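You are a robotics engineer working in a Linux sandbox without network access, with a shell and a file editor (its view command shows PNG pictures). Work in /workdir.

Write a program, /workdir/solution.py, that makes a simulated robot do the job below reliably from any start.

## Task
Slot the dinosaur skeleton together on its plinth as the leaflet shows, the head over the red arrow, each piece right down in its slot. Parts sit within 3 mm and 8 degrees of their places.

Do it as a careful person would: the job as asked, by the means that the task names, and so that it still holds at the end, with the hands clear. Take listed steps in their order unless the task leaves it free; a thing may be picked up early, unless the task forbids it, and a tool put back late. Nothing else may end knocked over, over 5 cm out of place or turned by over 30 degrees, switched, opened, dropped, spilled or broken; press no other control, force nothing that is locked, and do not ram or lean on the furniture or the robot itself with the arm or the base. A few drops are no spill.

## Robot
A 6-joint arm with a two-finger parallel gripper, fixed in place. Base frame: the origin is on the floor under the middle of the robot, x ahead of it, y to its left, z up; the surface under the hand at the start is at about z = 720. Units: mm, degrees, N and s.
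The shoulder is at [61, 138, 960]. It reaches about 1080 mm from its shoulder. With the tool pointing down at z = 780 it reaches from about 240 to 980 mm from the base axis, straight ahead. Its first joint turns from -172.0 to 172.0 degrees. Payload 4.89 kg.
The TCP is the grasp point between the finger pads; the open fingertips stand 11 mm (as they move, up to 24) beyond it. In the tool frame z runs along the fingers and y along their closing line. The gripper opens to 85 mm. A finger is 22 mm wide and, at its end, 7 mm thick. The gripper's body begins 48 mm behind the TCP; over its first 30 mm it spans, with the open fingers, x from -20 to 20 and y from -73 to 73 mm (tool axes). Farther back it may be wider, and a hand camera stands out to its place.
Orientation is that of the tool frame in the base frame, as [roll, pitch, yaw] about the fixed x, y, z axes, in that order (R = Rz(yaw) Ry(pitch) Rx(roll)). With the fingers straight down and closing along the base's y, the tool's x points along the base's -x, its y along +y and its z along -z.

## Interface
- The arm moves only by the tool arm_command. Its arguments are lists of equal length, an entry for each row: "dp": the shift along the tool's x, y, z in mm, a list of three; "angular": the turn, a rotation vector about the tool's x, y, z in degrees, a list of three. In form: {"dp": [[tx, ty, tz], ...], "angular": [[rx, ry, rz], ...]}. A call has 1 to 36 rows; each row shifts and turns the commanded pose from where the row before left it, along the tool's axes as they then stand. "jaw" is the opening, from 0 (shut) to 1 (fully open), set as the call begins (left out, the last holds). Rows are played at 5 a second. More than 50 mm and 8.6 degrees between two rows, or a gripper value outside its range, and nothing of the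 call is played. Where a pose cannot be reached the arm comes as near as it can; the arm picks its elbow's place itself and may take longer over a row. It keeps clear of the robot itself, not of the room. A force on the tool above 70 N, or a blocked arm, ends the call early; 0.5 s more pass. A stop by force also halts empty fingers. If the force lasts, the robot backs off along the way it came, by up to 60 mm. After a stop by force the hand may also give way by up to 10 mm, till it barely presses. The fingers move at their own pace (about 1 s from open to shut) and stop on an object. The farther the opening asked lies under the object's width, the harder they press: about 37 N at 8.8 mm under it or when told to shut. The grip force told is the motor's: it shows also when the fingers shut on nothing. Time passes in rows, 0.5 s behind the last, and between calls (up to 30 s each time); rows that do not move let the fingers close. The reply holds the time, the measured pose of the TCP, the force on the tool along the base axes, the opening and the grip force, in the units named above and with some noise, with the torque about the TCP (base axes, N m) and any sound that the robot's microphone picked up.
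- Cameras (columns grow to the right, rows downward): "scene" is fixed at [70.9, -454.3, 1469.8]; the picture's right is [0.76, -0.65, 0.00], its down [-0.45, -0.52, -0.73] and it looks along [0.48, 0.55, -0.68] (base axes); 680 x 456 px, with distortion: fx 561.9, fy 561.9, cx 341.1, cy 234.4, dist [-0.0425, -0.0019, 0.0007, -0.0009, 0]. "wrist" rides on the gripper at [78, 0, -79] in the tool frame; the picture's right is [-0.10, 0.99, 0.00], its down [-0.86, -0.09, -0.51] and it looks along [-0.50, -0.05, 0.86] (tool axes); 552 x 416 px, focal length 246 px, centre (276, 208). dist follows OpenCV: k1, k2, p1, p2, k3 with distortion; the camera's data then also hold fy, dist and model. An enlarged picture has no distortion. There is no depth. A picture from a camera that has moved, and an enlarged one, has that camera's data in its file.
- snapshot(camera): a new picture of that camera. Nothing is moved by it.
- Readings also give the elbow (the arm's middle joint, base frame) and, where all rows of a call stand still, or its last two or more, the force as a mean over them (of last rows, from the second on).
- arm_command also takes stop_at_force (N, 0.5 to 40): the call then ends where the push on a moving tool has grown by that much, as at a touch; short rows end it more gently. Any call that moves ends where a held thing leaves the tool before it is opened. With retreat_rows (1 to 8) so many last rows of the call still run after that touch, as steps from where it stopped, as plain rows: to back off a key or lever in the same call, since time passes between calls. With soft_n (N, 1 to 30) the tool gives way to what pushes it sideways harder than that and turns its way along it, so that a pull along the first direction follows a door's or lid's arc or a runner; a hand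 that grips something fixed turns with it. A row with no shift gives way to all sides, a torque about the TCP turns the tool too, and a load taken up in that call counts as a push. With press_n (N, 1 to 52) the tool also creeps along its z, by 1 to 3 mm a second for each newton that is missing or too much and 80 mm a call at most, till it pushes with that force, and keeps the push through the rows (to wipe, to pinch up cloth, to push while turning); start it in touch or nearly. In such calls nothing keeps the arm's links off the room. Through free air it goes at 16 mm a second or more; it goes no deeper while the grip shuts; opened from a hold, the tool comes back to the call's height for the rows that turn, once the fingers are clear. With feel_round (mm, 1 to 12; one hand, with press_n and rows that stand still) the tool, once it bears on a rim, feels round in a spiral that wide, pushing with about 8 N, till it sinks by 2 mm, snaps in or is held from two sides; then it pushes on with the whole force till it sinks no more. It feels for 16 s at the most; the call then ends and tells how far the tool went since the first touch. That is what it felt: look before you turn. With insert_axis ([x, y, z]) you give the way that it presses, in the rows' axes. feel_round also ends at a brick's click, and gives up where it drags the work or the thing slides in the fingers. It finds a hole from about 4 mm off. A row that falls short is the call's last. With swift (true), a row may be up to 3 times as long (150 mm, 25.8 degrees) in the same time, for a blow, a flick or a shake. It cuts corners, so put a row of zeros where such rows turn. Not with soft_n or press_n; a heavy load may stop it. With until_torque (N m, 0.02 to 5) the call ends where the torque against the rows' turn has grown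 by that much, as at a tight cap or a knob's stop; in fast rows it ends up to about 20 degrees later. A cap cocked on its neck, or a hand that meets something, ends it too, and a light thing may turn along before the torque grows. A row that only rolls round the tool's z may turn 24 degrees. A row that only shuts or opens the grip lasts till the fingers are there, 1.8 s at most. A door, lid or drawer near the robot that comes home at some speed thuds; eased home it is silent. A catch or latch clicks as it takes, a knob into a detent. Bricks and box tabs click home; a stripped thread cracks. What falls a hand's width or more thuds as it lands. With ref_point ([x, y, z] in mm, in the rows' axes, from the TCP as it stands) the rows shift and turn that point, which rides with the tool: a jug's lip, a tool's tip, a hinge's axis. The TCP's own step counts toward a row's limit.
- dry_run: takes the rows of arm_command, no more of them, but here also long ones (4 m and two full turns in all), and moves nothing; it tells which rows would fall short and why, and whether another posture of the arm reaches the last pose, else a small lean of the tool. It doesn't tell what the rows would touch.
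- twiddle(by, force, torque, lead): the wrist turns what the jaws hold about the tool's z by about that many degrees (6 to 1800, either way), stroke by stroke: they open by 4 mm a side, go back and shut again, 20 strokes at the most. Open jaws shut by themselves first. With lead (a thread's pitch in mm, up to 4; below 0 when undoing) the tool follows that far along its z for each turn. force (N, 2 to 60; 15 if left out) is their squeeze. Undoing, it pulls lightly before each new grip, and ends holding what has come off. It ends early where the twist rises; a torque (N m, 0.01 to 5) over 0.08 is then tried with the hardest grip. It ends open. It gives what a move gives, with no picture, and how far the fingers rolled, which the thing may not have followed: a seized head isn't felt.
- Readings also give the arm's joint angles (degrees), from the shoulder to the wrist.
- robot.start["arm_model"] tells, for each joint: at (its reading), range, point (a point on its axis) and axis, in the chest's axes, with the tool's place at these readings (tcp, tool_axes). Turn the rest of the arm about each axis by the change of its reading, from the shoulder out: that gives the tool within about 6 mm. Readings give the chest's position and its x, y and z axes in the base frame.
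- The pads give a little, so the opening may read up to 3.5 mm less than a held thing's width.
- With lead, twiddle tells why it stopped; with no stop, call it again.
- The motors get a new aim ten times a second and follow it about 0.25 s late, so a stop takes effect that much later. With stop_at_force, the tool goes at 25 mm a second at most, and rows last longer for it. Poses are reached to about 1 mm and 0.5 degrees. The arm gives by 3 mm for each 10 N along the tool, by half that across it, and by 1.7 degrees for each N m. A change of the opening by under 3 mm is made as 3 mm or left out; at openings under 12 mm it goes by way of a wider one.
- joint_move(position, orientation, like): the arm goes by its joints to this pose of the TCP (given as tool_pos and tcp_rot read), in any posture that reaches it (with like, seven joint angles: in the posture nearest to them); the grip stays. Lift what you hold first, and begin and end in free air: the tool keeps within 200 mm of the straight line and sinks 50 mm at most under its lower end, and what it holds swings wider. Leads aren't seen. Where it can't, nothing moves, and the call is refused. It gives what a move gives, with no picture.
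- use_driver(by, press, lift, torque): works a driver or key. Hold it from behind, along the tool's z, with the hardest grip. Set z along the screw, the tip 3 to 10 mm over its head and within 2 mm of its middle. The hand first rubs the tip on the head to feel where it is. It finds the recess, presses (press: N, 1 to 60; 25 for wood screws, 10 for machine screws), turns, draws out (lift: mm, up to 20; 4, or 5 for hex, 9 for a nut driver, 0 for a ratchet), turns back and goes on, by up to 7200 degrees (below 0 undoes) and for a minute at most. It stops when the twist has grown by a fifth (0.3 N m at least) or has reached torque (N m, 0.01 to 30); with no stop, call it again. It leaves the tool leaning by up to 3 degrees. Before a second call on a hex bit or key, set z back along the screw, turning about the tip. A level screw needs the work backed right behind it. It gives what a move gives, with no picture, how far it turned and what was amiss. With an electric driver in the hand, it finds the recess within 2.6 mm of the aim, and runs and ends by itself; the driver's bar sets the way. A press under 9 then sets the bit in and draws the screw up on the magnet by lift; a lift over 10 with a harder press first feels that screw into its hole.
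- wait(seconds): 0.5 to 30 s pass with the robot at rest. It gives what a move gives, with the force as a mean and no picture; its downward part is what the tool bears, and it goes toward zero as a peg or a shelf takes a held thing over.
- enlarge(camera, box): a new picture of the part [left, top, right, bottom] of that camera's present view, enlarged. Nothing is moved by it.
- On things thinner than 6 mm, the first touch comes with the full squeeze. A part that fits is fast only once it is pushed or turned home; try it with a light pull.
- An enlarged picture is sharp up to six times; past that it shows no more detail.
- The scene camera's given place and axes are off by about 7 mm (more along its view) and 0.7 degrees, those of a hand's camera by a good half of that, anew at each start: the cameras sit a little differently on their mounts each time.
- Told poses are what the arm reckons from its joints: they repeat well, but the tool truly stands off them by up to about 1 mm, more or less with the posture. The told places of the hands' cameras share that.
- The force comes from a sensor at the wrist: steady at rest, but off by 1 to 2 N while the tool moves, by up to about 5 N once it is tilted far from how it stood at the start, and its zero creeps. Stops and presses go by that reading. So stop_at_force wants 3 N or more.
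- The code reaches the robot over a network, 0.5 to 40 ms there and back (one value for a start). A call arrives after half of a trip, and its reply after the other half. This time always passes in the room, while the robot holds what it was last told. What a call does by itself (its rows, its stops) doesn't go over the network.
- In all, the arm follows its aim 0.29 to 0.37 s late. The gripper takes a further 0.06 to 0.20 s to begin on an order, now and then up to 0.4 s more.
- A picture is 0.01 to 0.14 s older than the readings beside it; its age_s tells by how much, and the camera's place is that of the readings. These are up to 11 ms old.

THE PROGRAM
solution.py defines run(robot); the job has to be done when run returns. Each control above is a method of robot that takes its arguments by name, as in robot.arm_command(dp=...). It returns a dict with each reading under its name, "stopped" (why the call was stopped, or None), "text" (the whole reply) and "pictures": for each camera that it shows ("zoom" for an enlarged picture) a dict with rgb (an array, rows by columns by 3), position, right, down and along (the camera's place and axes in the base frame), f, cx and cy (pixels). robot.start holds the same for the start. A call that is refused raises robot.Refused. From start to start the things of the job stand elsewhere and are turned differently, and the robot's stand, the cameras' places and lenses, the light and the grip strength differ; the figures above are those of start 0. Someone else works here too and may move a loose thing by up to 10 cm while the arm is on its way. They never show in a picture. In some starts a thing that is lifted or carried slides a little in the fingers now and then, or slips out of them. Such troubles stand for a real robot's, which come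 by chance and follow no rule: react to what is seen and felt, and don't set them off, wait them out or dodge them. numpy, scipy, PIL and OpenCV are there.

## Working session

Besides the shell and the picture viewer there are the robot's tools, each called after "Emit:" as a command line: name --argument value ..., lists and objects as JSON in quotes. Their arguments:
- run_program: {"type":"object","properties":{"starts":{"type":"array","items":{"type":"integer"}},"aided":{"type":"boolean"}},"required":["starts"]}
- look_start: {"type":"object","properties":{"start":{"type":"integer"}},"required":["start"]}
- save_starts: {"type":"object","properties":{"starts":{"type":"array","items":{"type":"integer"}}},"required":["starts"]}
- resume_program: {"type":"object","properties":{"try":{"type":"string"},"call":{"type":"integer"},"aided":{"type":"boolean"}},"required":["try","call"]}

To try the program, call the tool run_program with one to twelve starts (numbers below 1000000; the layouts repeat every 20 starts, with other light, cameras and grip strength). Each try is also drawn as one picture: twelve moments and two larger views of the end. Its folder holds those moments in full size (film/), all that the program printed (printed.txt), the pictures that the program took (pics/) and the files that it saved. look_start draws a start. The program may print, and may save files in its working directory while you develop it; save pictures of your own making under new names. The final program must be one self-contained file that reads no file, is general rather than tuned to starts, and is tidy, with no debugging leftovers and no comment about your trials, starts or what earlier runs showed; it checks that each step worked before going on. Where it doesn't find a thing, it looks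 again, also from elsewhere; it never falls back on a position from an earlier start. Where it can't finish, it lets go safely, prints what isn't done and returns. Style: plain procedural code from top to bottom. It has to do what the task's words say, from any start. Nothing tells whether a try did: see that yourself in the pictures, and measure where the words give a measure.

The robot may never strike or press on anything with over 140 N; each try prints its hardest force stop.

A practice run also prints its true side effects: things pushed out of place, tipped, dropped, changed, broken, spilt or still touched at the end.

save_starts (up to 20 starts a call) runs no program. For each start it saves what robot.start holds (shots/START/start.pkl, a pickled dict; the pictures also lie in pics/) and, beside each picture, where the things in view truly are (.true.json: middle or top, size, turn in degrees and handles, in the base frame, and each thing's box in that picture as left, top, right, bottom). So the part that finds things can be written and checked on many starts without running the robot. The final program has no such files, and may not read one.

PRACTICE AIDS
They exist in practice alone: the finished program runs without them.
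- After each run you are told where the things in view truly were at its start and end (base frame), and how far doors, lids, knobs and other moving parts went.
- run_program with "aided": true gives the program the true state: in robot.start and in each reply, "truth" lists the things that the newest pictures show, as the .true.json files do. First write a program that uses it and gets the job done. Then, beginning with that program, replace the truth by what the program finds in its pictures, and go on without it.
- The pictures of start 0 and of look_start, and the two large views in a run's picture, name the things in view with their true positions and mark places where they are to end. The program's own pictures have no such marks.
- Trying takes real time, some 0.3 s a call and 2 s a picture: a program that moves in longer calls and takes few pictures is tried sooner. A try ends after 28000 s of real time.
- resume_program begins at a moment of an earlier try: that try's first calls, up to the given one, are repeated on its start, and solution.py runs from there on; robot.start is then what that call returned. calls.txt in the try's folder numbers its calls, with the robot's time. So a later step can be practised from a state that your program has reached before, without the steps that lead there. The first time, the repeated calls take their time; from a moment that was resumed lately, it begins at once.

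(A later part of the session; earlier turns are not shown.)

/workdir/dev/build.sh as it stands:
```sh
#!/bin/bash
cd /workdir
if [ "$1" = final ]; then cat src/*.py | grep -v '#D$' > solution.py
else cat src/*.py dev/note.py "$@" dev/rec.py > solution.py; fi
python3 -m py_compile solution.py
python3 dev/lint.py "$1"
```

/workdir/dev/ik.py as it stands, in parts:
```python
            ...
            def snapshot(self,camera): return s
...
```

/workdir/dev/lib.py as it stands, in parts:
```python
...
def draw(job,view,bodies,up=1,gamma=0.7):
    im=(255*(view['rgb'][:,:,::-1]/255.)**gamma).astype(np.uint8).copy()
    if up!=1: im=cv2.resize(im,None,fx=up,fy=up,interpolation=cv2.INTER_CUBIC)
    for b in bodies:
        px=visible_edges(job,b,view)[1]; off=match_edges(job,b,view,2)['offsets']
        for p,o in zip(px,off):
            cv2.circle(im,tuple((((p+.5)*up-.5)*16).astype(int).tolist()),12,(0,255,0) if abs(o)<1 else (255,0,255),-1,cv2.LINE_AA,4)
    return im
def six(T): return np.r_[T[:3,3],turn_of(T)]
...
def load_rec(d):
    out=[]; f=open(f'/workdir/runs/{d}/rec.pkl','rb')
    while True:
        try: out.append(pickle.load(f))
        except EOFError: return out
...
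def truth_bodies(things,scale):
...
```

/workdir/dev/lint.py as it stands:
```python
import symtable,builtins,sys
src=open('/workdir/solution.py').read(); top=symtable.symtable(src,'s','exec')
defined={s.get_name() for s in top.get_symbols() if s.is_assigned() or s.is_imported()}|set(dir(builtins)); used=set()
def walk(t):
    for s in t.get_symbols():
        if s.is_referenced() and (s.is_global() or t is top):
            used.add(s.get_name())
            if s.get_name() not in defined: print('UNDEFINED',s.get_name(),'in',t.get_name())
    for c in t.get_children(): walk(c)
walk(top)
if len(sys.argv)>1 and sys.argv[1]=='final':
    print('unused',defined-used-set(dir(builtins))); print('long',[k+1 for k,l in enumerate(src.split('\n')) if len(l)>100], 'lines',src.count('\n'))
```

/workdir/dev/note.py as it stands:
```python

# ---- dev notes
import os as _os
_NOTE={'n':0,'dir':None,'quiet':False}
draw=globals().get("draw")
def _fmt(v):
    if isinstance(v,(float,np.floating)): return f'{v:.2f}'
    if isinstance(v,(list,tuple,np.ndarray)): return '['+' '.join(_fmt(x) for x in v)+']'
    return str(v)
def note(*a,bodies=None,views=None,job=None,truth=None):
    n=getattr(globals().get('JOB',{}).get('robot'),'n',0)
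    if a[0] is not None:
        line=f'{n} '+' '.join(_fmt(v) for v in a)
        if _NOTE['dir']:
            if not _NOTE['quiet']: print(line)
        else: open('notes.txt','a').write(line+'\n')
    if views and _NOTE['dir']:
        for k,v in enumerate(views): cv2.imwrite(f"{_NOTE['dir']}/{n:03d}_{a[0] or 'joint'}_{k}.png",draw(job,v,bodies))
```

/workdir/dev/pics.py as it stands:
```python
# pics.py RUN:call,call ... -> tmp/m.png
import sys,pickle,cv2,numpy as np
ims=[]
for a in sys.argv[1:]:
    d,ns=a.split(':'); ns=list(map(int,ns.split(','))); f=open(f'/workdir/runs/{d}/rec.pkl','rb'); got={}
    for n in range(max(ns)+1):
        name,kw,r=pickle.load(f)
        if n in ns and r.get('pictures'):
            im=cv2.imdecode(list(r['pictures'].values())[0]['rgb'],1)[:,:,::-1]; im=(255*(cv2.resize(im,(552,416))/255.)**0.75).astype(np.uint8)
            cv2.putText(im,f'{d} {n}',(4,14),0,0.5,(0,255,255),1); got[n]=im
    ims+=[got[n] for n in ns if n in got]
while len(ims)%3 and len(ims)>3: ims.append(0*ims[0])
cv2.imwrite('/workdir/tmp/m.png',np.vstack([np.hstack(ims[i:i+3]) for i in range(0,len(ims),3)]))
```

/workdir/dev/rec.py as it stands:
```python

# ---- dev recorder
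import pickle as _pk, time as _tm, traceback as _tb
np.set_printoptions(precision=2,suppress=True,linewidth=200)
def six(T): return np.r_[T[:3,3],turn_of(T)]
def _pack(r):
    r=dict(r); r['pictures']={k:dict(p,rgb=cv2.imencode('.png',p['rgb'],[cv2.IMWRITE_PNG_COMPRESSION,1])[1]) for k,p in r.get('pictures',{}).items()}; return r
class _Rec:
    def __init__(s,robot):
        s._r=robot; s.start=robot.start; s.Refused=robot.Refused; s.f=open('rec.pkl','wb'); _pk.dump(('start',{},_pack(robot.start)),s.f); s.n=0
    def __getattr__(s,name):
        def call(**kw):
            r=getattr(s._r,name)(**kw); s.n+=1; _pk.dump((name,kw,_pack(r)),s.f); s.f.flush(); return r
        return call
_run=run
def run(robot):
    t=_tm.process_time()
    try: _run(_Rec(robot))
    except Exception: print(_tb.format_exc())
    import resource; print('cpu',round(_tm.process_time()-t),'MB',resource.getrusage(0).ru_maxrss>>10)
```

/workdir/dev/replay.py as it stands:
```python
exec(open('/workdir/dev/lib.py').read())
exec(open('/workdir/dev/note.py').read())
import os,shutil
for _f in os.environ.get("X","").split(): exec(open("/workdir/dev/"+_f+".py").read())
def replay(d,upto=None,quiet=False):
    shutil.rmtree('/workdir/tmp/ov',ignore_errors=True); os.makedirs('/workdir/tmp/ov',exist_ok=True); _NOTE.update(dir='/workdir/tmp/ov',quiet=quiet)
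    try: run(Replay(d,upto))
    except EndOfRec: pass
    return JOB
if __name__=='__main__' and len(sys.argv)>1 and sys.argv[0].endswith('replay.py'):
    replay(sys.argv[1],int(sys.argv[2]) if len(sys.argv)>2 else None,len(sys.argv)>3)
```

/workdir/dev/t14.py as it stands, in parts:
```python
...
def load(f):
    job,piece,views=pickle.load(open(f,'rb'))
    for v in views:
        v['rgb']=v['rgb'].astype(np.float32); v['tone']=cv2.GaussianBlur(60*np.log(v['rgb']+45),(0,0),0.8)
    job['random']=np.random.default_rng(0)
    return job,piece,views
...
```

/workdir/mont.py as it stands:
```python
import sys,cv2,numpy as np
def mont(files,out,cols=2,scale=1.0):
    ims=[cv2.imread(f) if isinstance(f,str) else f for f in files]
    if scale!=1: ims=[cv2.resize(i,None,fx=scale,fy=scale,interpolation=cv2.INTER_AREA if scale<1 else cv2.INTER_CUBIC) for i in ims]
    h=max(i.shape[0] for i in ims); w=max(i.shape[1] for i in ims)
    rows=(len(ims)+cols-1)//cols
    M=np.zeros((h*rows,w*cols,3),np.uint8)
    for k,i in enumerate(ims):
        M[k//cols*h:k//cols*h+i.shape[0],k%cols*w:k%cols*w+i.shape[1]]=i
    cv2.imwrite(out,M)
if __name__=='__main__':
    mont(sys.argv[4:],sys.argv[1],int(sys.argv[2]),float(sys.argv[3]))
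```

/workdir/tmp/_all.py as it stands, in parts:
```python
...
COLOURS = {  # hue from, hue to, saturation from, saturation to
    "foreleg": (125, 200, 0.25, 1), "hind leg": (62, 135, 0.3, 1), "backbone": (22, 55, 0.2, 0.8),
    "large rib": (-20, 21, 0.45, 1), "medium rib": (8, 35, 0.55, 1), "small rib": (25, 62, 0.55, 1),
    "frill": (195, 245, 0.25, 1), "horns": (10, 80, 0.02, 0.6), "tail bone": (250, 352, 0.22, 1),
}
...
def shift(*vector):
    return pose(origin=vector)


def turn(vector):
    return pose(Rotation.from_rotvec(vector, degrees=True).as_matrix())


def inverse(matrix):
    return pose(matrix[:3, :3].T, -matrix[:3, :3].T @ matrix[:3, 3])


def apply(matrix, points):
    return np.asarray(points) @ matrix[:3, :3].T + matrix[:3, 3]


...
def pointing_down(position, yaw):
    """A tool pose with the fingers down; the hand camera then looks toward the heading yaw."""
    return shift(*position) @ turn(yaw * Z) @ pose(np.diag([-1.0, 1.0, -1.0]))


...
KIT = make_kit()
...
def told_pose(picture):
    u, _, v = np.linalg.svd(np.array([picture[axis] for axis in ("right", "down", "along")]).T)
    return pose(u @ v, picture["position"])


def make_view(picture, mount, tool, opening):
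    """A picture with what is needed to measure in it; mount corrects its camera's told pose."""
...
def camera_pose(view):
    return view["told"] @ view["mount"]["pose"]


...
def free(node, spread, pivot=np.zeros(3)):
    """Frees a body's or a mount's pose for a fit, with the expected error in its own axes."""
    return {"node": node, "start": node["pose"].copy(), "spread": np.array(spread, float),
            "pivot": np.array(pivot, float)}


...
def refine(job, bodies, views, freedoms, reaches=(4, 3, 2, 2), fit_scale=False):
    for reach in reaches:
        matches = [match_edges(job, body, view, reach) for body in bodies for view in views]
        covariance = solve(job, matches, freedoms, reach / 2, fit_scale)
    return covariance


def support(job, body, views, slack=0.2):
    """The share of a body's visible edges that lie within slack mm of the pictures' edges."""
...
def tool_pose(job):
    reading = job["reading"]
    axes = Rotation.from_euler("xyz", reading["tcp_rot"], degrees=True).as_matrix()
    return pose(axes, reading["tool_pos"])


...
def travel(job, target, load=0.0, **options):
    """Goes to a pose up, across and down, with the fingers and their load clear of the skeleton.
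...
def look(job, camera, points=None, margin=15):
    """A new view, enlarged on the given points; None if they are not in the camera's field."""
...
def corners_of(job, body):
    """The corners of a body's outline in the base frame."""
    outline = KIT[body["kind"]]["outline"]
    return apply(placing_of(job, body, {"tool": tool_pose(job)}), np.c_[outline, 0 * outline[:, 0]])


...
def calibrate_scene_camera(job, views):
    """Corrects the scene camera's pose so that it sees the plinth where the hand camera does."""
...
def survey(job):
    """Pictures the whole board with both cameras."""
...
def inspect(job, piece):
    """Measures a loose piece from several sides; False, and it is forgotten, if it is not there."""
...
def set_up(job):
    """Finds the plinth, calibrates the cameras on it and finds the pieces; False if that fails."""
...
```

View /workdir/tmp/m.png

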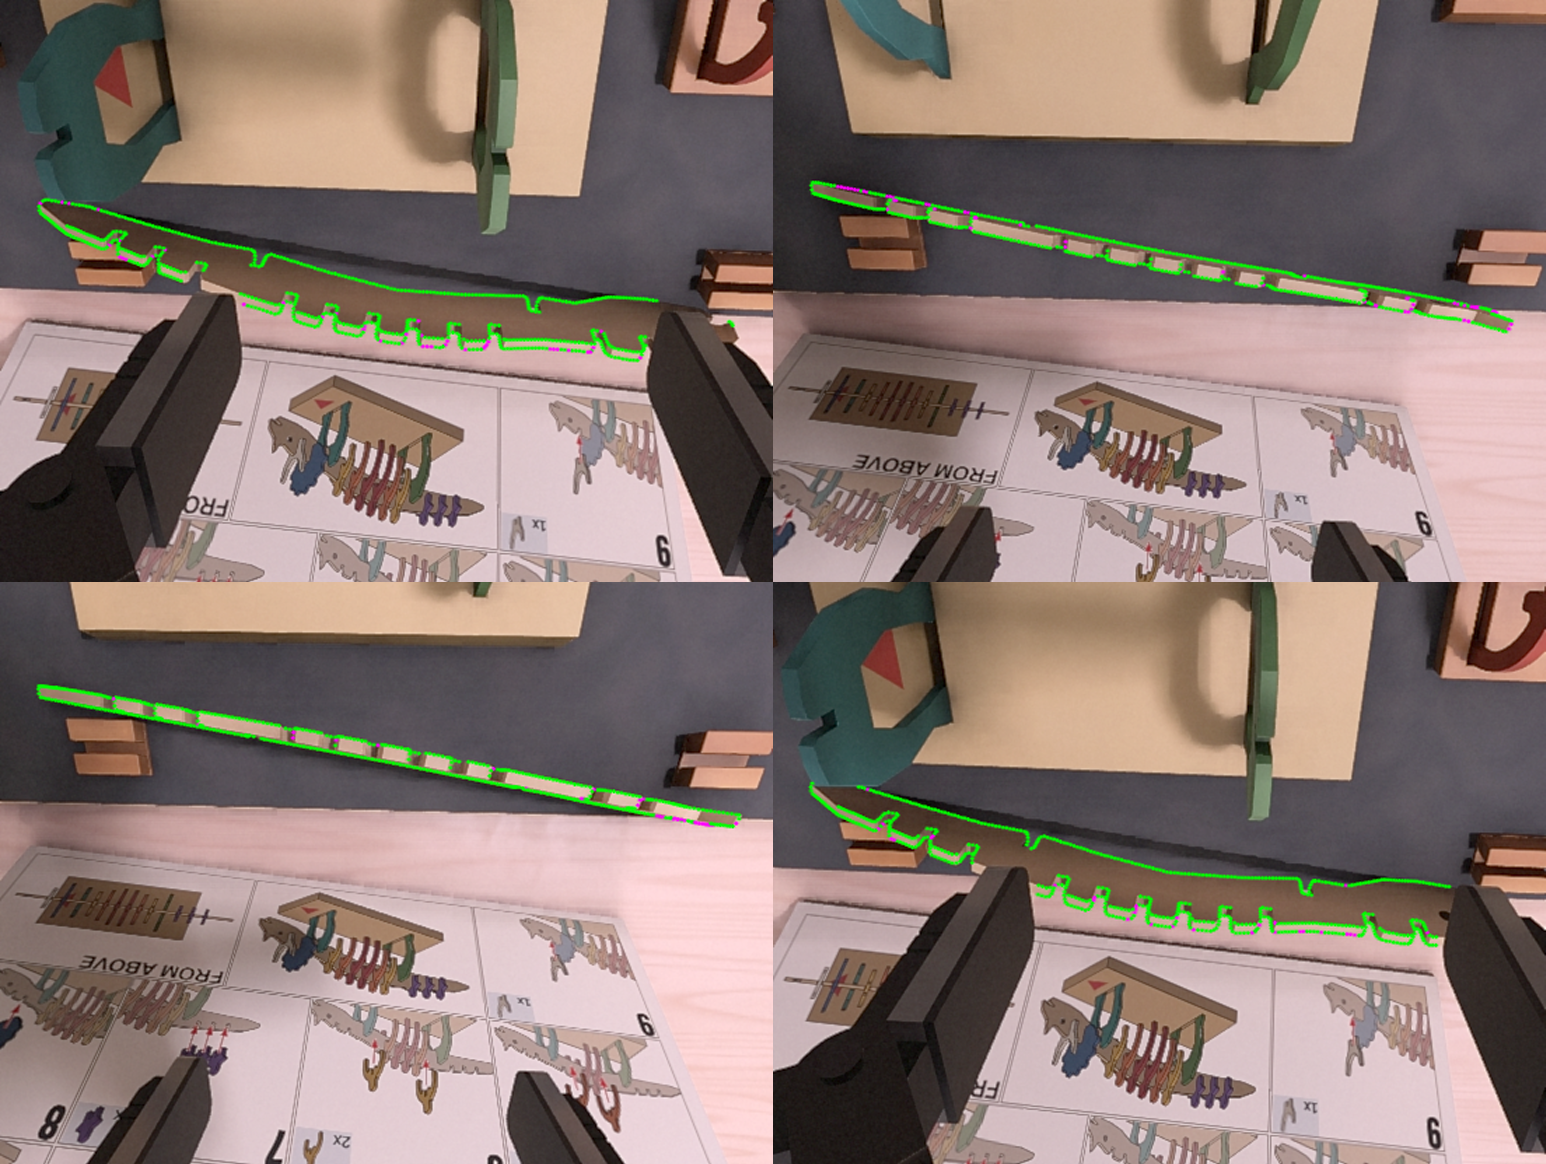

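```bash
cd /workdir && cat dev/col.py dev/sv.py dev/x2.py | head -90; ls runs | tr '\n' ' '; df -h /workdir | tail -1
```

```text
exec(open('/workdir/dev/sv.py').read())
runs=[f'028_start{s}' for s in (1,2,4,7,9,10,11,12)]+['027_start0','027_start3','025_start5','025_start8','024_start13']
out=[]
for d in runs:
    try: job=cached(d)
    except Exception as e: print(d,'fail',e); continue
    tb=[b for b in truth_bodies(job['things'],job['scale']) if b['kind']!='plinth']
    job['bodies']=[job['plinth']]+tb
    W=work_frame(job)
    for b in tb:
        b['hidden below']=W[2,3]+18
        refine(job,[b],job['views'],[free(b,[1,1,1,.5,1,.5])],(3,2))
    for cam in('wrist','scene'):
        vs=[v for v in job['views'] if v['mount'] is job['mounts'][cam]]
        if not vs: continue
        def col(pts,body):
            c=[look_up(v['rgb'],project(v,pts[unhidden(job,body,v,pts)])[0]) for v in vs]; return np.vstack(c)
        board=col(apply(W,[(x,y,0.5) for x in(-130,-110,-90) for y in range(-120,121,20)]),job['plinth'])
        pl=col(apply(W,[(x,y,21) for x in(-45,0,45) for y in range(-60,61,15)]),job['plinth'])
        for b in tb:
            cs=[]
            for v in vs:
                P=placing_of(job,b,v); side=np.sign(apply(np.linalg.inv(P),camera_pose(v)[:3,3])[2])
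                pts=apply(P,KIT[b['kind']]['face']+side*3.1*Z); pts=pts[unhidden(job,b,v,pts)]
                if len(pts)>15 and abs(unit(camera_pose(v)[:3,3]-pts[0])@b['pose'][:3,2])>0.2: cs.append(look_up(cv2.GaussianBlur(v['rgb'],(0,0),.8),project(v,pts)[0]))
            for c in cs: out.append((d,cam,b['kind'],np.median(board,0),np.median(pl,0),c))
        print(d,cam,np.median(board,0),np.median(pl,0),len(tb))
pickle.dump(out,open('/workdir/tmp/col.pkl','wb'))
# cache the job at the end of a survey: sv.py RUN [CALL]
exec(open('/workdir/dev/replay.py').read())
def cached(d,call=32):
    p=f'/workdir/tmp/sv_{d}_{call}.pkl'
    if not os.path.exists(p):
        job=replay(d,call,True); rec=job['robot'].rec
        things={}
        for n,kw,rep in rec[max(call-22,0):call+1]:
            t=rep.get('truth') or []
            for o in (t['things'] if isinstance(t,dict) else t): things[(o['name'],*np.round(np.array(o['centre'])/6))]=o
        th=[]
        for o in things.values():
            if not any(q['name']==o['name'] and np.linalg.norm(np.subtract(q['centre'],o['centre']))<6 for q in th): th.append(o)
        st={k:job[k] for k in job if k not in('robot','survey')}
        st['views']=[{k:v[k] for k in v if k not in('distances','hsv')} for v in job['survey']['views']]; st['things']=th
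        for b in st['skeleton']: b.pop('views',None)
        pickle.dump(st,open(p,'wb'))
    return pickle.load(open(p,'rb'))
def run(robot):
    job = {"robot": robot, "reading": robot.start, "scale": 1.0, "bodies": [],
           "mounts": {"wrist": {"pose": pose()}, "scene": {"pose": pose()}}}
    globals()["JOB"] = job
    job["hand camera"] = inverse(tool_pose(job)) @ told_pose(robot.start["pictures"]["wrist"])
    job["plinth"] = find_plinth(job)
    calibrate_hand_camera(job)
    job["bodies"] = job["skeleton"] = [job["plinth"]]
    survey(job)
    note("scale", 1000 * job["scale"], "permille")
    rng=np.random.default_rng(int(abs(job['plinth']['pose'][1,3])))
    names={'hind leg piece':'hind leg','foreleg piece':'foreleg','neck frill':'frill','horn piece':'horns'}
    W=work_frame(job); things=[]
    for y in (-200,200):
        travel(job,W@pointing_down((0,y,260),0)); 
        for o in robot.snapshot(camera='wrist')['truth']:
            if not any(q['centre']==o['centre'] for q in things): things.append(o)
    n=0
    for kind,along in STEPS:
        o=[o for o in things if names.get(o['name'],o['name'])==kind]
        if not o: continue
        o=o[0]; things.remove(o)
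        mid=(KIT[kind]['low']+KIT[kind]['high'])/2*job['scale']
        P=shift(*o['centre'])@turn((o['yaw']+(0 if kind=='backbone' else -90))*Z)@turn(90*X)@shift(-mid[0],-mid[1],0)
        g=grip_from_above(apply(P,np.r_[GRIPS[kind][0],0]*job['scale']),grip_yaw(job,P))
        if rng.uniform()<0.35: continue
        travel(job,shift(0,0,45)@g,jaw=22/85)
        if move(job,g,step=5,stop_at_force=5): set_jaws(job,0)
        if holding(job):
            move_by(job,30*Z,step=8); u=rng.uniform()
            if u<0.35: move_by(job,rng.uniform(10,150)*Z+np.r_[rng.uniform(-8,8,2),0])
            else:
                s=apply(job['plinth']['pose'],along*X); d=(s-g[:3,3])*(1,1,0)*rng.uniform(0,1)+np.r_[rng.uniform(-30,30,2),0]
                move_by(job,170*Z); move_by(job,d,settle=0)
            move(job,tool_pose(job)@turn(rng.uniform(-6,6,3)))
            n+=1
        set_jaws(job,25); move_by(job,40*Z)
        if n==4: survey(job); note('surveyed'); n+=1
    survey(job)
    note('surveyed')
002_start0 003_start0 004_start0 005_start0 006_start0 007_start0 008_start0 008_start6 009_start13 009_start16 009_start5 009_start8 010_start5 011_start5 012_start5 013_start5 014_start5 015_start5 016_start5 017_start5 018_start5 019_start5 020_start5 021_start0 021_start13 021_start8 022_start5 022_start8 023_start5 024_start0 024_start13 024_start5 024_start8 025_start5 025_start8 026_start5 027_start0 027_start3 028_start1 028_start10 028_start11 028_start12 028_start2 028_start4 028_start7 028_start9 029_start1 029_start14 029_start15 029_start4 029_start7 029_start9 030_start1 030_start11 030_start7 030_start9 031_start17 031_start3 031_start4 031_start6 032_start17 032_start3 032_start4 032_start6 033_start18 033_start3 034_start18 034_start3 035_start18 035_start3 036_start18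 036_start3 037_start17 037_start3 037_start4 037_start6 038_start11 038_start3 038_start4 038_start6 038_start8 039_start20 039_start21 039_start22 039_start23 039_start24 039_start25 039_start26 039_start27 039_start28 039_start29 040_start20 040_start22 040_start24 040_start25 040_start26 040_start29 041_start20 042_start20 043_start20 044_start20 045_start20 046_start28 046_start30 046_start31 046_start32 046_start33 046_start34 /dev/vda        252G   16G   66G  20% /
```

```bash
cd /workdir && python3 dev/pics.py 046_start30:20,21,24,26,30,36
```

```text
(no output)
```

View /workdir/tmp/m.png

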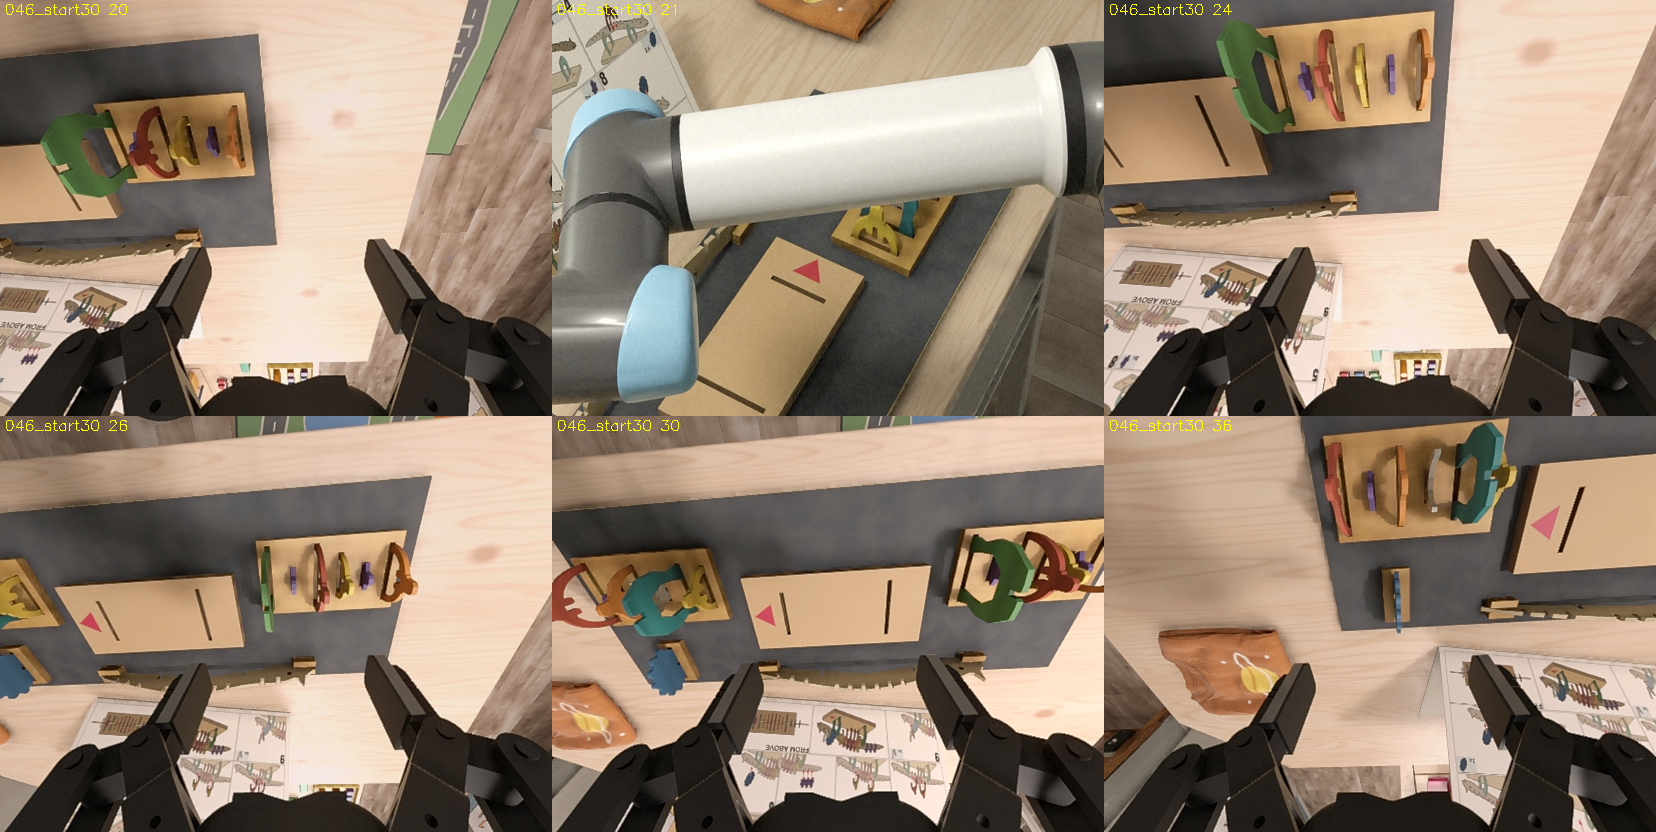

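```bash
cd /workdir && cat > dev/sv.py <<'E'
# cache the job at the end of the first survey
exec(open('/workdir/dev/replay.py').read())
def things_upto(d,lo,hi):
    f=open(f'/workdir/runs/{d}/rec.pkl','rb'); th=[]
    for n in range(hi+1):
        t=pickle.load(f)[2].get('truth') or []
        for o in (t['things'] if isinstance(t,dict) else t):
            if n>=lo and not any(q['name']==o['name'] and np.linalg.norm(np.subtract(q['centre'],o['centre']))<6 for q in th): th.append(o)
    return th
def cached(d):
    global take_stock
    p=f'/workdir/tmp/sv/{d}.pkl'; os.makedirs('/workdir/tmp/sv',exist_ok=True)
    if not os.path.exists(p):
        ts=take_stock
        def take_stock(job): survey(job); raise EndOfRec
        job=replay(d,None,True); take_stock=ts; n=job['robot'].n
        st={k:job[k] for k in job if k not in('robot','reading')}
        st['survey']=[{k:v[k] for k in v if k not in('distances','tone')} for v in job['survey']]; st['things']=things_upto(d,n-22,n); st['n']=n
        pickle.dump(st,open(p,'wb'))
    job=pickle.load(open(p,'rb'))
    for v in job['survey']: v['tone']=cv2.GaussianBlur(60*np.log(np.float32(v['rgb'])+45),(0,0),0.8)
    job['true']=[dict(b,held=False) for b in truth_bodies(job['things'],job['scale']) if b['kind']!='plinth']
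    return job
E
cat > dev/t18.py <<'E'
exec(open('/workdir/dev/sv.py').read())
job=cached(sys.argv[1]); job['loose']=job['true']
print(six(job['mounts']['wrist']['pose']),six(job['mounts']['scene']['pose']),[round(float(v['noise']),2) for v in job['survey']])
ims=[]
for v in job['survey']:
    bodies=job['true']+[job['plinth']]
    s0=np.mean([support(job,b,[v],.5) for b in bodies])
    w=dict(v,mount=dict(v['mount'])); refine(job,bodies,[w],[free(w['mount'],[3,3,3,1e-3,1e-3,1e-3])])
    print(round(s0,2),round(np.mean([support(job,b,[w],.5) for b in bodies]),2),(camera_pose(w)[:3,3]-camera_pose(v)[:3,3])@job['work'][:3,:3])
    ims.append(draw(job,v,bodies,2))
mont([ims[3],ims[7]],'/workdir/tmp/m.png',2,0.8)
f=open(f'/workdir/runs/{sys.argv[1]}/rec.pkl','rb')
for n in range(31):
    r=pickle.load(f)[2]
    if n>18: print(n,r.get('time_s'),r.get('tool_pos'),{k:{q:p[q] for q in p if q in('position','age_s','dist','f','fy','model')} for k,p in r.get('pictures',{}).items()})
E
python3 dev/t18.py 046_start30
```

```text
[-1.31 -0.95  1.31  0.14 -0.12  0.42] [ 0.12  1.3  13.29  0.14 -0.19  0.59] [0.43, 0.65, 0.4, 0.35, 0.42, 0.43, 0.41, 0.36, 0.39, 0.37, 0.64]
0.37 0.39 [-0.91  0.5   0.96]
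0.18 0.18 [-0.91  1.38  1.83]
0.42 0.43 [-0.61  0.02  0.48]
0.5 0.53 [-0.52 -0.17  0.54]
0.56 0.57 [-0.11 -0.05 -0.15]
0.69 0.7 [-0.26 -0.27  0.19]
0.4 0.43 [-0.54  0.17 -0.01]
0.48 0.48 [0.12 0.12 0.45]
0.44 0.43 [ 0.27 -0.07  0.69]
0.44 0.45 [ 0.17 -0.12  0.55]
0.43 0.51 [-1.32  2.2   3.05]
19 33.7 [891.3, 42.5, 948.8] {}
20 None None {'wrist': {'position': array([ 833. ,   93.9, 1025.7]), 'f': 209.3, 'age_s': 0.105}}
21 None None {'zoom': {'position': array([ 742.2,  560.5, 1803.5]), 'f': 1460.0, 'age_s': 0.12}}
22 None None {'zoom': {'position': array([ 742.2,  560.5, 1803.5]), 'f': 2032.9, 'age_s': 0.114}}
23 35.9 [879.2, -76.7, 949.4] {}
24 None None {'wrist': {'position': array([ 821. ,  -25.2, 1026.8]), 'f': 209.3, 'age_s': 0.124}}
25 38.2 [734.2, -88.0, 949.7] {}
26 None None {'wrist': {'position': array([ 676.3,  -36.6, 1026.9]), 'f': 209.3, 'age_s': 0.121}}
27 40.5 [752.4, -231.2, 950.0] {}
28 None None {'wrist': {'position': array([ 695.1, -179.5, 1027.5]), 'f': 209.3, 'age_s': 0.107}}
29 42.8 [608.2, -243.0, 948.4] {}
30 None None {'wrist': {'position': array([ 549.8, -191.7, 1025.7]), 'f': 209.3, 'age_s': 0.104}}
```

View /workdir/tmp/m.png

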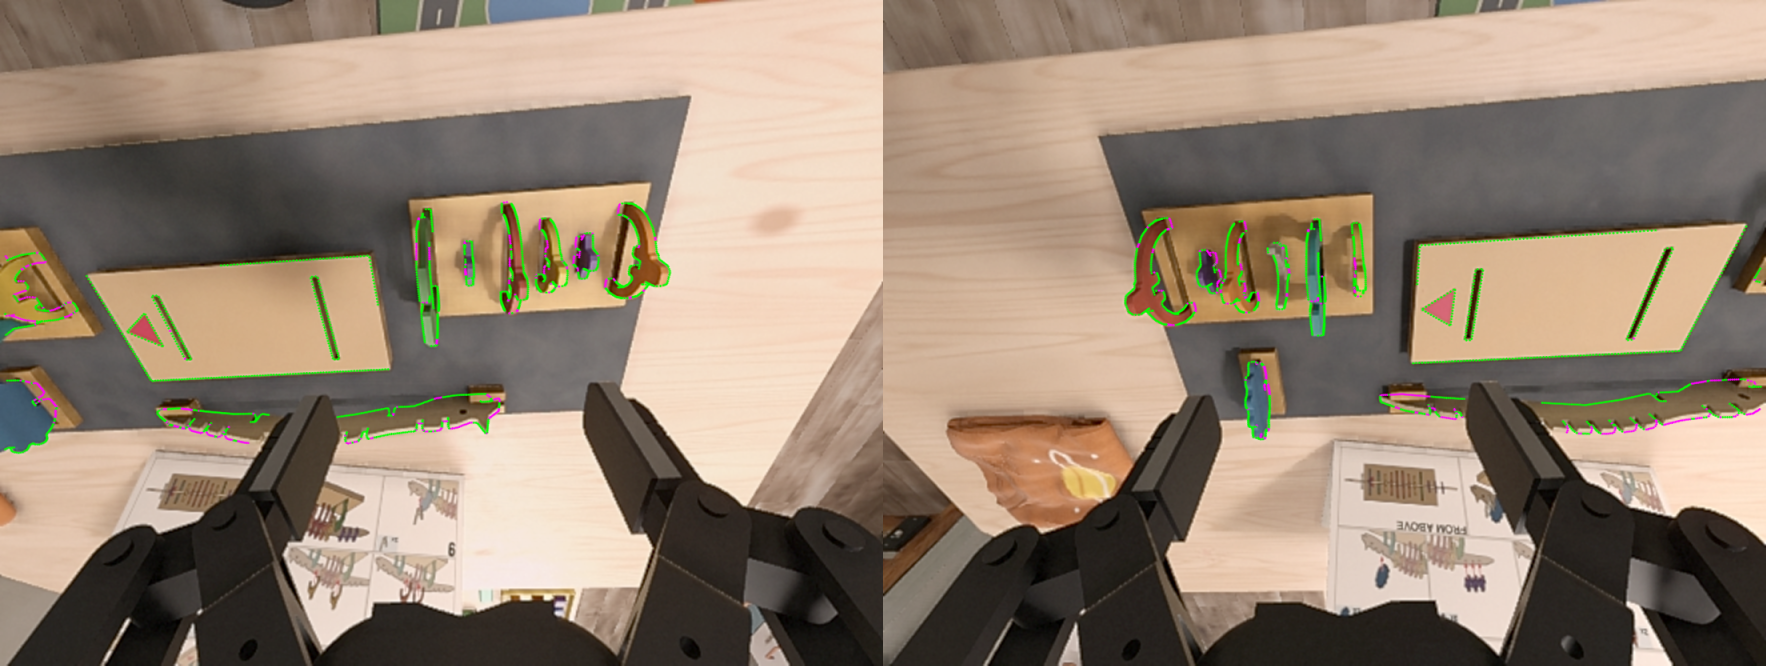

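Emit:
save_starts --starts '[100,101,102,103,104,105,106,107,108,109,110,111,112,113,114,115,116,117,118,119]'

```text
shots/100: start.pkl, pics/000_scene.true.json, pics/000_wrist.true.json
shots/101: start.pkl, pics/000_scene.true.json, pics/000_wrist.true.json
shots/102: start.pkl, pics/000_scene.true.json, pics/000_wrist.true.json
shots/103: start.pkl, pics/000_scene.true.json, pics/000_wrist.true.json
shots/104: start.pkl, pics/000_scene.true.json, pics/000_wrist.true.json
shots/105: start.pkl, pics/000_scene.true.json, pics/000_wrist.true.json
shots/106: start.pkl, pics/000_scene.true.json, pics/000_wrist.true.json
shots/107: start.pkl, pics/000_scene.true.json, pics/000_wrist.true.json
shots/108: start.pkl, pics/000_scene.true.json, pics/000_wrist.true.json
shots/109: start.pkl, pics/000_scene.true.json, pics/000_wrist.true.json
shots/110: start.pkl, pics/000_scene.true.json, pics/000_wrist.true.json
shots/111: start.pkl, pics/000_scene.true.json, pics/000_wrist.true.json
shots/112: start.pkl, pics/000_scene.true.json, pics/000_wrist.true.json
shots/113: start.pkl, pics/000_scene.true.json, pics/000_wrist.true.json
shots/114: start.pkl, pics/000_scene.true.json, pics/000_wrist.true.json
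shots/115: start.pkl, pics/000_scene.true.json, pics/000_wrist.true.json
shots/116: start.pkl, pics/000_scene.true.json, pics/000_wrist.true.json
shots/117: start.pkl, pics/000_scene.true.json, pics/000_wrist.true.json
shots/118: start.pkl, pics/000_scene.true.json, pics/000_wrist.true.json
shots/119: start.pkl, pics/000_scene.true.json, pics/000_wrist.true.json
```

Emit:
save_starts --starts '[120,121,122,123,124,125,126,127,128,129,130,131,132,133,134,135,136,137,138,139]'

```text
shots/120: start.pkl, pics/000_scene.true.json, pics/000_wrist.true.json
shots/121: start.pkl, pics/000_scene.true.json, pics/000_wrist.true.json
shots/122: start.pkl, pics/000_scene.true.json, pics/000_wrist.true.json
shots/123: start.pkl, pics/000_scene.true.json, pics/000_wrist.true.json
shots/124: start.pkl, pics/000_scene.true.json, pics/000_wrist.true.json
shots/125: start.pkl, pics/000_scene.true.json, pics/000_wrist.true.json
shots/126: start.pkl, pics/000_scene.true.json, pics/000_wrist.true.json
shots/127: start.pkl, pics/000_scene.true.json, pics/000_wrist.true.json
shots/128: start.pkl, pics/000_scene.true.json, pics/000_wrist.true.json
shots/129: start.pkl, pics/000_scene.true.json, pics/000_wrist.true.json
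shots/130: start.pkl, pics/000_scene.true.json, pics/000_wrist.true.json
shots/131: start.pkl, pics/000_scene.true.json, pics/000_wrist.true.json
shots/132: start.pkl, pics/000_scene.true.json, pics/000_wrist.true.json
shots/133: start.pkl, pics/000_scene.true.json, pics/000_wrist.true.json
shots/134: start.pkl, pics/000_scene.true.json, pics/000_wrist.true.json
shots/135: start.pkl, pics/000_scene.true.json, pics/000_wrist.true.json
shots/136: start.pkl, pics/000_scene.true.json, pics/000_wrist.true.json
shots/137: start.pkl, pics/000_scene.true.json, pics/000_wrist.true.json
shots/138: start.pkl, pics/000_scene.true.json, pics/000_wrist.true.json
shots/139: start.pkl, pics/000_scene.true.json, pics/000_wrist.true.json
```

Emit:
save_starts --starts '[140,141,142,143,144,145,146,147,148,149,150,151,152,153,154,155,156,157,158,159]'

```text
shots/140: start.pkl, pics/000_scene.true.json, pics/000_wrist.true.json
shots/141: start.pkl, pics/000_scene.true.json, pics/000_wrist.true.json
shots/142: start.pkl, pics/000_scene.true.json, pics/000_wrist.true.json
shots/143: start.pkl, pics/000_scene.true.json, pics/000_wrist.true.json
shots/144: start.pkl, pics/000_scene.true.json, pics/000_wrist.true.json
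shots/145: start.pkl, pics/000_scene.true.json, pics/000_wrist.true.json
shots/146: start.pkl, pics/000_scene.true.json, pics/000_wrist.true.json
shots/147: start.pkl, pics/000_scene.true.json, pics/000_wrist.true.json
shots/148: start.pkl, pics/000_scene.true.json, pics/000_wrist.true.json
shots/149: start.pkl, pics/000_scene.true.json, pics/000_wrist.true.json
shots/150: start.pkl, pics/000_scene.true.json, pics/000_wrist.true.json
shots/151: start.pkl, pics/000_scene.true.json, pics/000_wrist.true.json
shots/152: start.pkl, pics/000_scene.true.json, pics/000_wrist.true.json
shots/153: start.pkl, pics/000_scene.true.json, pics/000_wrist.true.json
shots/154: start.pkl, pics/000_scene.true.json, pics/000_wrist.true.json
shots/155: start.pkl, pics/000_scene.true.json, pics/000_wrist.true.json
shots/156: start.pkl, pics/000_scene.true.json, pics/000_wrist.true.json
shots/157: start.pkl, pics/000_scene.true.json, pics/000_wrist.true.json
shots/158: start.pkl, pics/000_scene.true.json, pics/000_wrist.true.json
shots/159: start.pkl, pics/000_scene.true.json, pics/000_wrist.true.json
```

```bash
cd /workdir && python3 - <<'E'
import pickle,cv2,numpy as np
from mont import mont
ims=[];out=[]
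for s in range(100,160):
    r=pickle.load(open(f'shots/{s}/start.pkl','rb')); w=r['pictures']['wrist']; c=r['pictures']['scene']
    def noise(rgb):
        t=cv2.GaussianBlur(60*np.log(np.float32(rgb)+45),(0,0),.8); return np.median(np.linalg.norm(t[:,2:]-t[:,:-2],axis=2))/2
    out.append(f"{s}:f{w['f']:.0f} n{noise(w['rgb']):.1f}/{noise(c['rgb']):.1f}"+('D' if w.get('dist') is not None else ''))
    im=cv2.resize(w['rgb'][:,:,::-1],(184,139),interpolation=cv2.INTER_AREA); cv2.putText(im,str(s),(2,134),0,0.5,(0,255,255),1); ims.append(im)
print(' | '.join(out)); mont(ims,'tmp/m.png',10)
E
```

```text
100:f223 n0.6/1.0 | 101:f209 n0.6/0.9 | 102:f210 n0.5/0.8 | 103:f235 n0.6/0.6 | 104:f226 n0.6/0.8 | 105:f230 n0.9/0.9 | 106:f234 n0.4/0.6 | 107:f239 n0.5/1.1 | 108:f210 n0.7/0.9 | 109:f239 n0.8/1.1 | 110:f212 n0.9/0.8 | 111:f256 n0.5/0.9 | 112:f228 n0.6/0.9 | 113:f210 n0.8/0.9 | 114:f250 n0.5/0.7 | 115:f253 n0.6/0.7 | 116:f252 n1.0/0.6 | 117:f206 n0.6/0.7 | 118:f204 n0.9/0.8 | 119:f224 n0.5/0.8 | 120:f245 n0.7/1.1 | 121:f258 n0.7/0.6 | 122:f251 n0.4/0.9 | 123:f210 n0.4/0.7 | 124:f229 n0.7/0.7 | 125:f228 n0.6/0.8 | 126:f224 n0.4/0.9 | 127:f231 n0.5/0.7 | 128:f222 n0.4/0.7 | 129:f255 n0.6/0.9 | 130:f248 n0.8/0.8 | 131:f239 n0.7/0.7 | 132:f245 n0.5/0.8 | 133:f227 n0.6/0.8 | 134:f211 n0.8/0.9 | 135:f236 n0.4/1.1 | 136:f209 n0.8/0.6 | 137:f237 n0.5/0.7 | 138:f203 n0.7/0.7 | 139:f250 n0.5/0.6 | 140:f249 n0.7/0.9 | 141:f218 n0.6/0.6 | 142:f208 n0.6/0.8 | 143:f211 n0.8/1.1 | 144:f247 n0.5/0.7 | 145:f254 n0.7/0.7 | 146:f238 n0.5/1.0 | 147:f221 n0.6/0.8 | 148:f239 n0.7/0.9 | 149:f232 n0.7/0.8 | 150:f246 n0.9/0.7 | 151:f255 n0.6/0.7 | 152:f221 n0.8/0.9 | 153:f230 n0.5/0.9 | 154:f241 n0.7/0.8 | 155:f251 n0.6/0.7 | 156:f228 n0.6/0.9 | 157:f256 n0.6/1.1 | 158:f239 n0.9/0.7 | 159:f233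 n0.5/1.0
```

View /workdir/tmp/m.png

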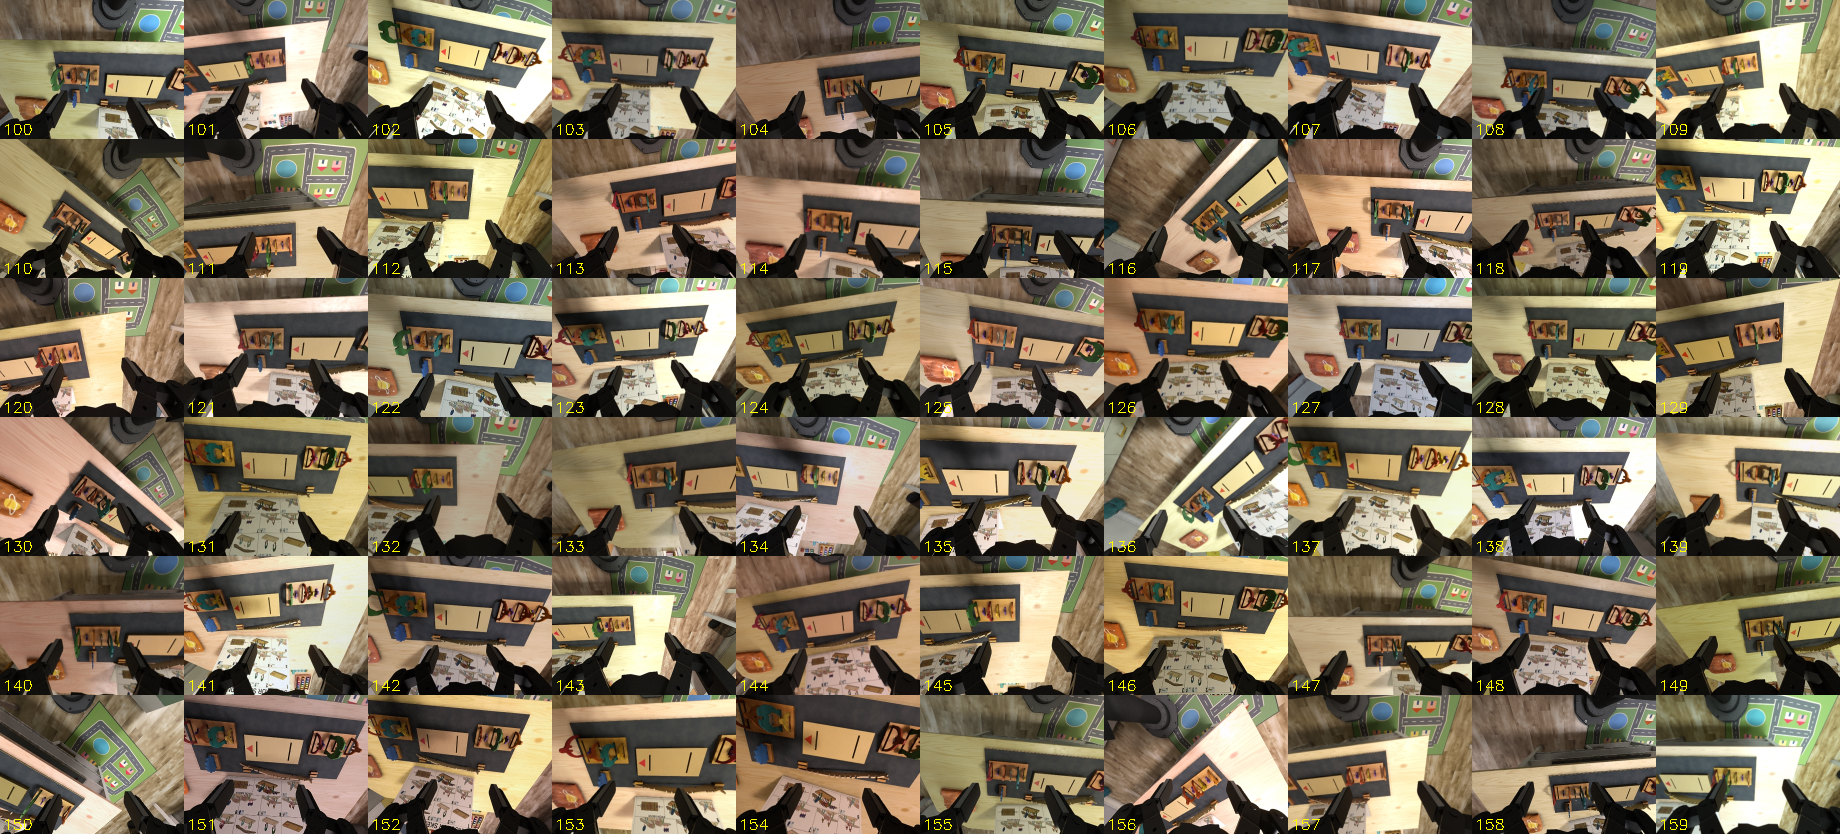

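```bash
cd /workdir && cat > dev/x6.py <<'E'

# ---- dev: record survey variants and close views
def _thin(v): return v and dict({k:v[k] for k in v if k not in('tone','distances','evidence')},rgb=cv2.imencode('.png',v['rgb'])[1])
def take_stock(job): pass
def run(robot):
    import pickle
    job = {"robot": robot, "reading": robot.start, "skeleton": [], "loose": [], "random": np.random.default_rng(0)}
    globals()["JOB"] = job
    job["hand camera"] = inverse(tool_pose(job)) @ told_pose(robot.start["pictures"]["wrist"])
    if not set_up(job): return print('SET UP FAILED')
    work=job['work']; D={'whole':[],'mid':[],'half':[],'scene':[],'close':[]}; pv=[]; things=[]
    stations = list(zip([-20, 45, -60, 45, -60, 45, -60, 45, -20], range(-400, 401, 100)))
    for across, along in stations:
        travel(job, work @ pointing_down((across, along, 225), 0), settle=2, jaw=1)
        r=robot.snapshot(camera='wrist'); t=r['truth']
        for o in (t['things'] if isinstance(t,dict) else t):
            if not any(q['name']==o['name'] and np.linalg.norm(np.subtract(q['centre'],o['centre']))<6 for q in things): things.append(o)
        D['whole'].append(_thin(make_view(r['pictures']['wrist'],job['mounts']['wrist'],tool_pose(job),job['reading']['opening'])))
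        def part(a,b): return _thin(look(job,'wrist',apply(work,[(x,np.clip(y,-400,400),0) for x in(-130,130) for y in(a,b)])))
        D['mid'].append(part(along-240,along+240))
        D['half']+=[part(along+40*w,along+280*w) for w in(1,-1) if abs(along+200*w)<=400]
        if abs(along) == 400:
            far_half = [(x, y, z) for x in (-140, 160) for y in (0, -along) for z in (0, 90)]
            D['scene'].append(_thin(look(job, "scene", apply(work, far_half))))
            pv.append(look(job, "scene", corners_of(job, job["plinth"]), margin=40))
    job["scene usable"] = calibrate_scene_camera(job, pv); D['pv']=[_thin(v) for v in pv]
    names={'hind leg piece':'hind leg','foreleg piece':'foreleg','neck frill':'frill','horn piece':'horns'}
    global fit_rolled
    def fit_rolled(job,piece):
        kept[:]=[_thin(v) for v in piece['views']]; return 0.7 if piece['kind']=='backbone' else 0
    for o in sorted(things,key=lambda o:-apply(inverse(work),o['centre'])[1]):
        k=names.get(o['name'],o['name'])
        if k in COLOURS:
            mid=(KIT[k]['low']+KIT[k]['high'])/2*job['scale']; kept=[]
            P=shift(*o['centre'])@turn((o['yaw']+(0 if k=='backbone' else -90))*Z)@turn(90*X)@shift(-mid[0],-mid[1],0)
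            inspect(job,{'kind':k,'pose':P,'held':False,'merit':0.}); D['close'].append((k,P,kept))
    pickle.dump(({k:job[k] for k in job if k not in('robot','reading')},D,things),open('data.pkl','wb'))
    print(len(D['close']),job['scene usable'])
E
dev/build.sh dev/x6.py
```

```text
(no output)
```

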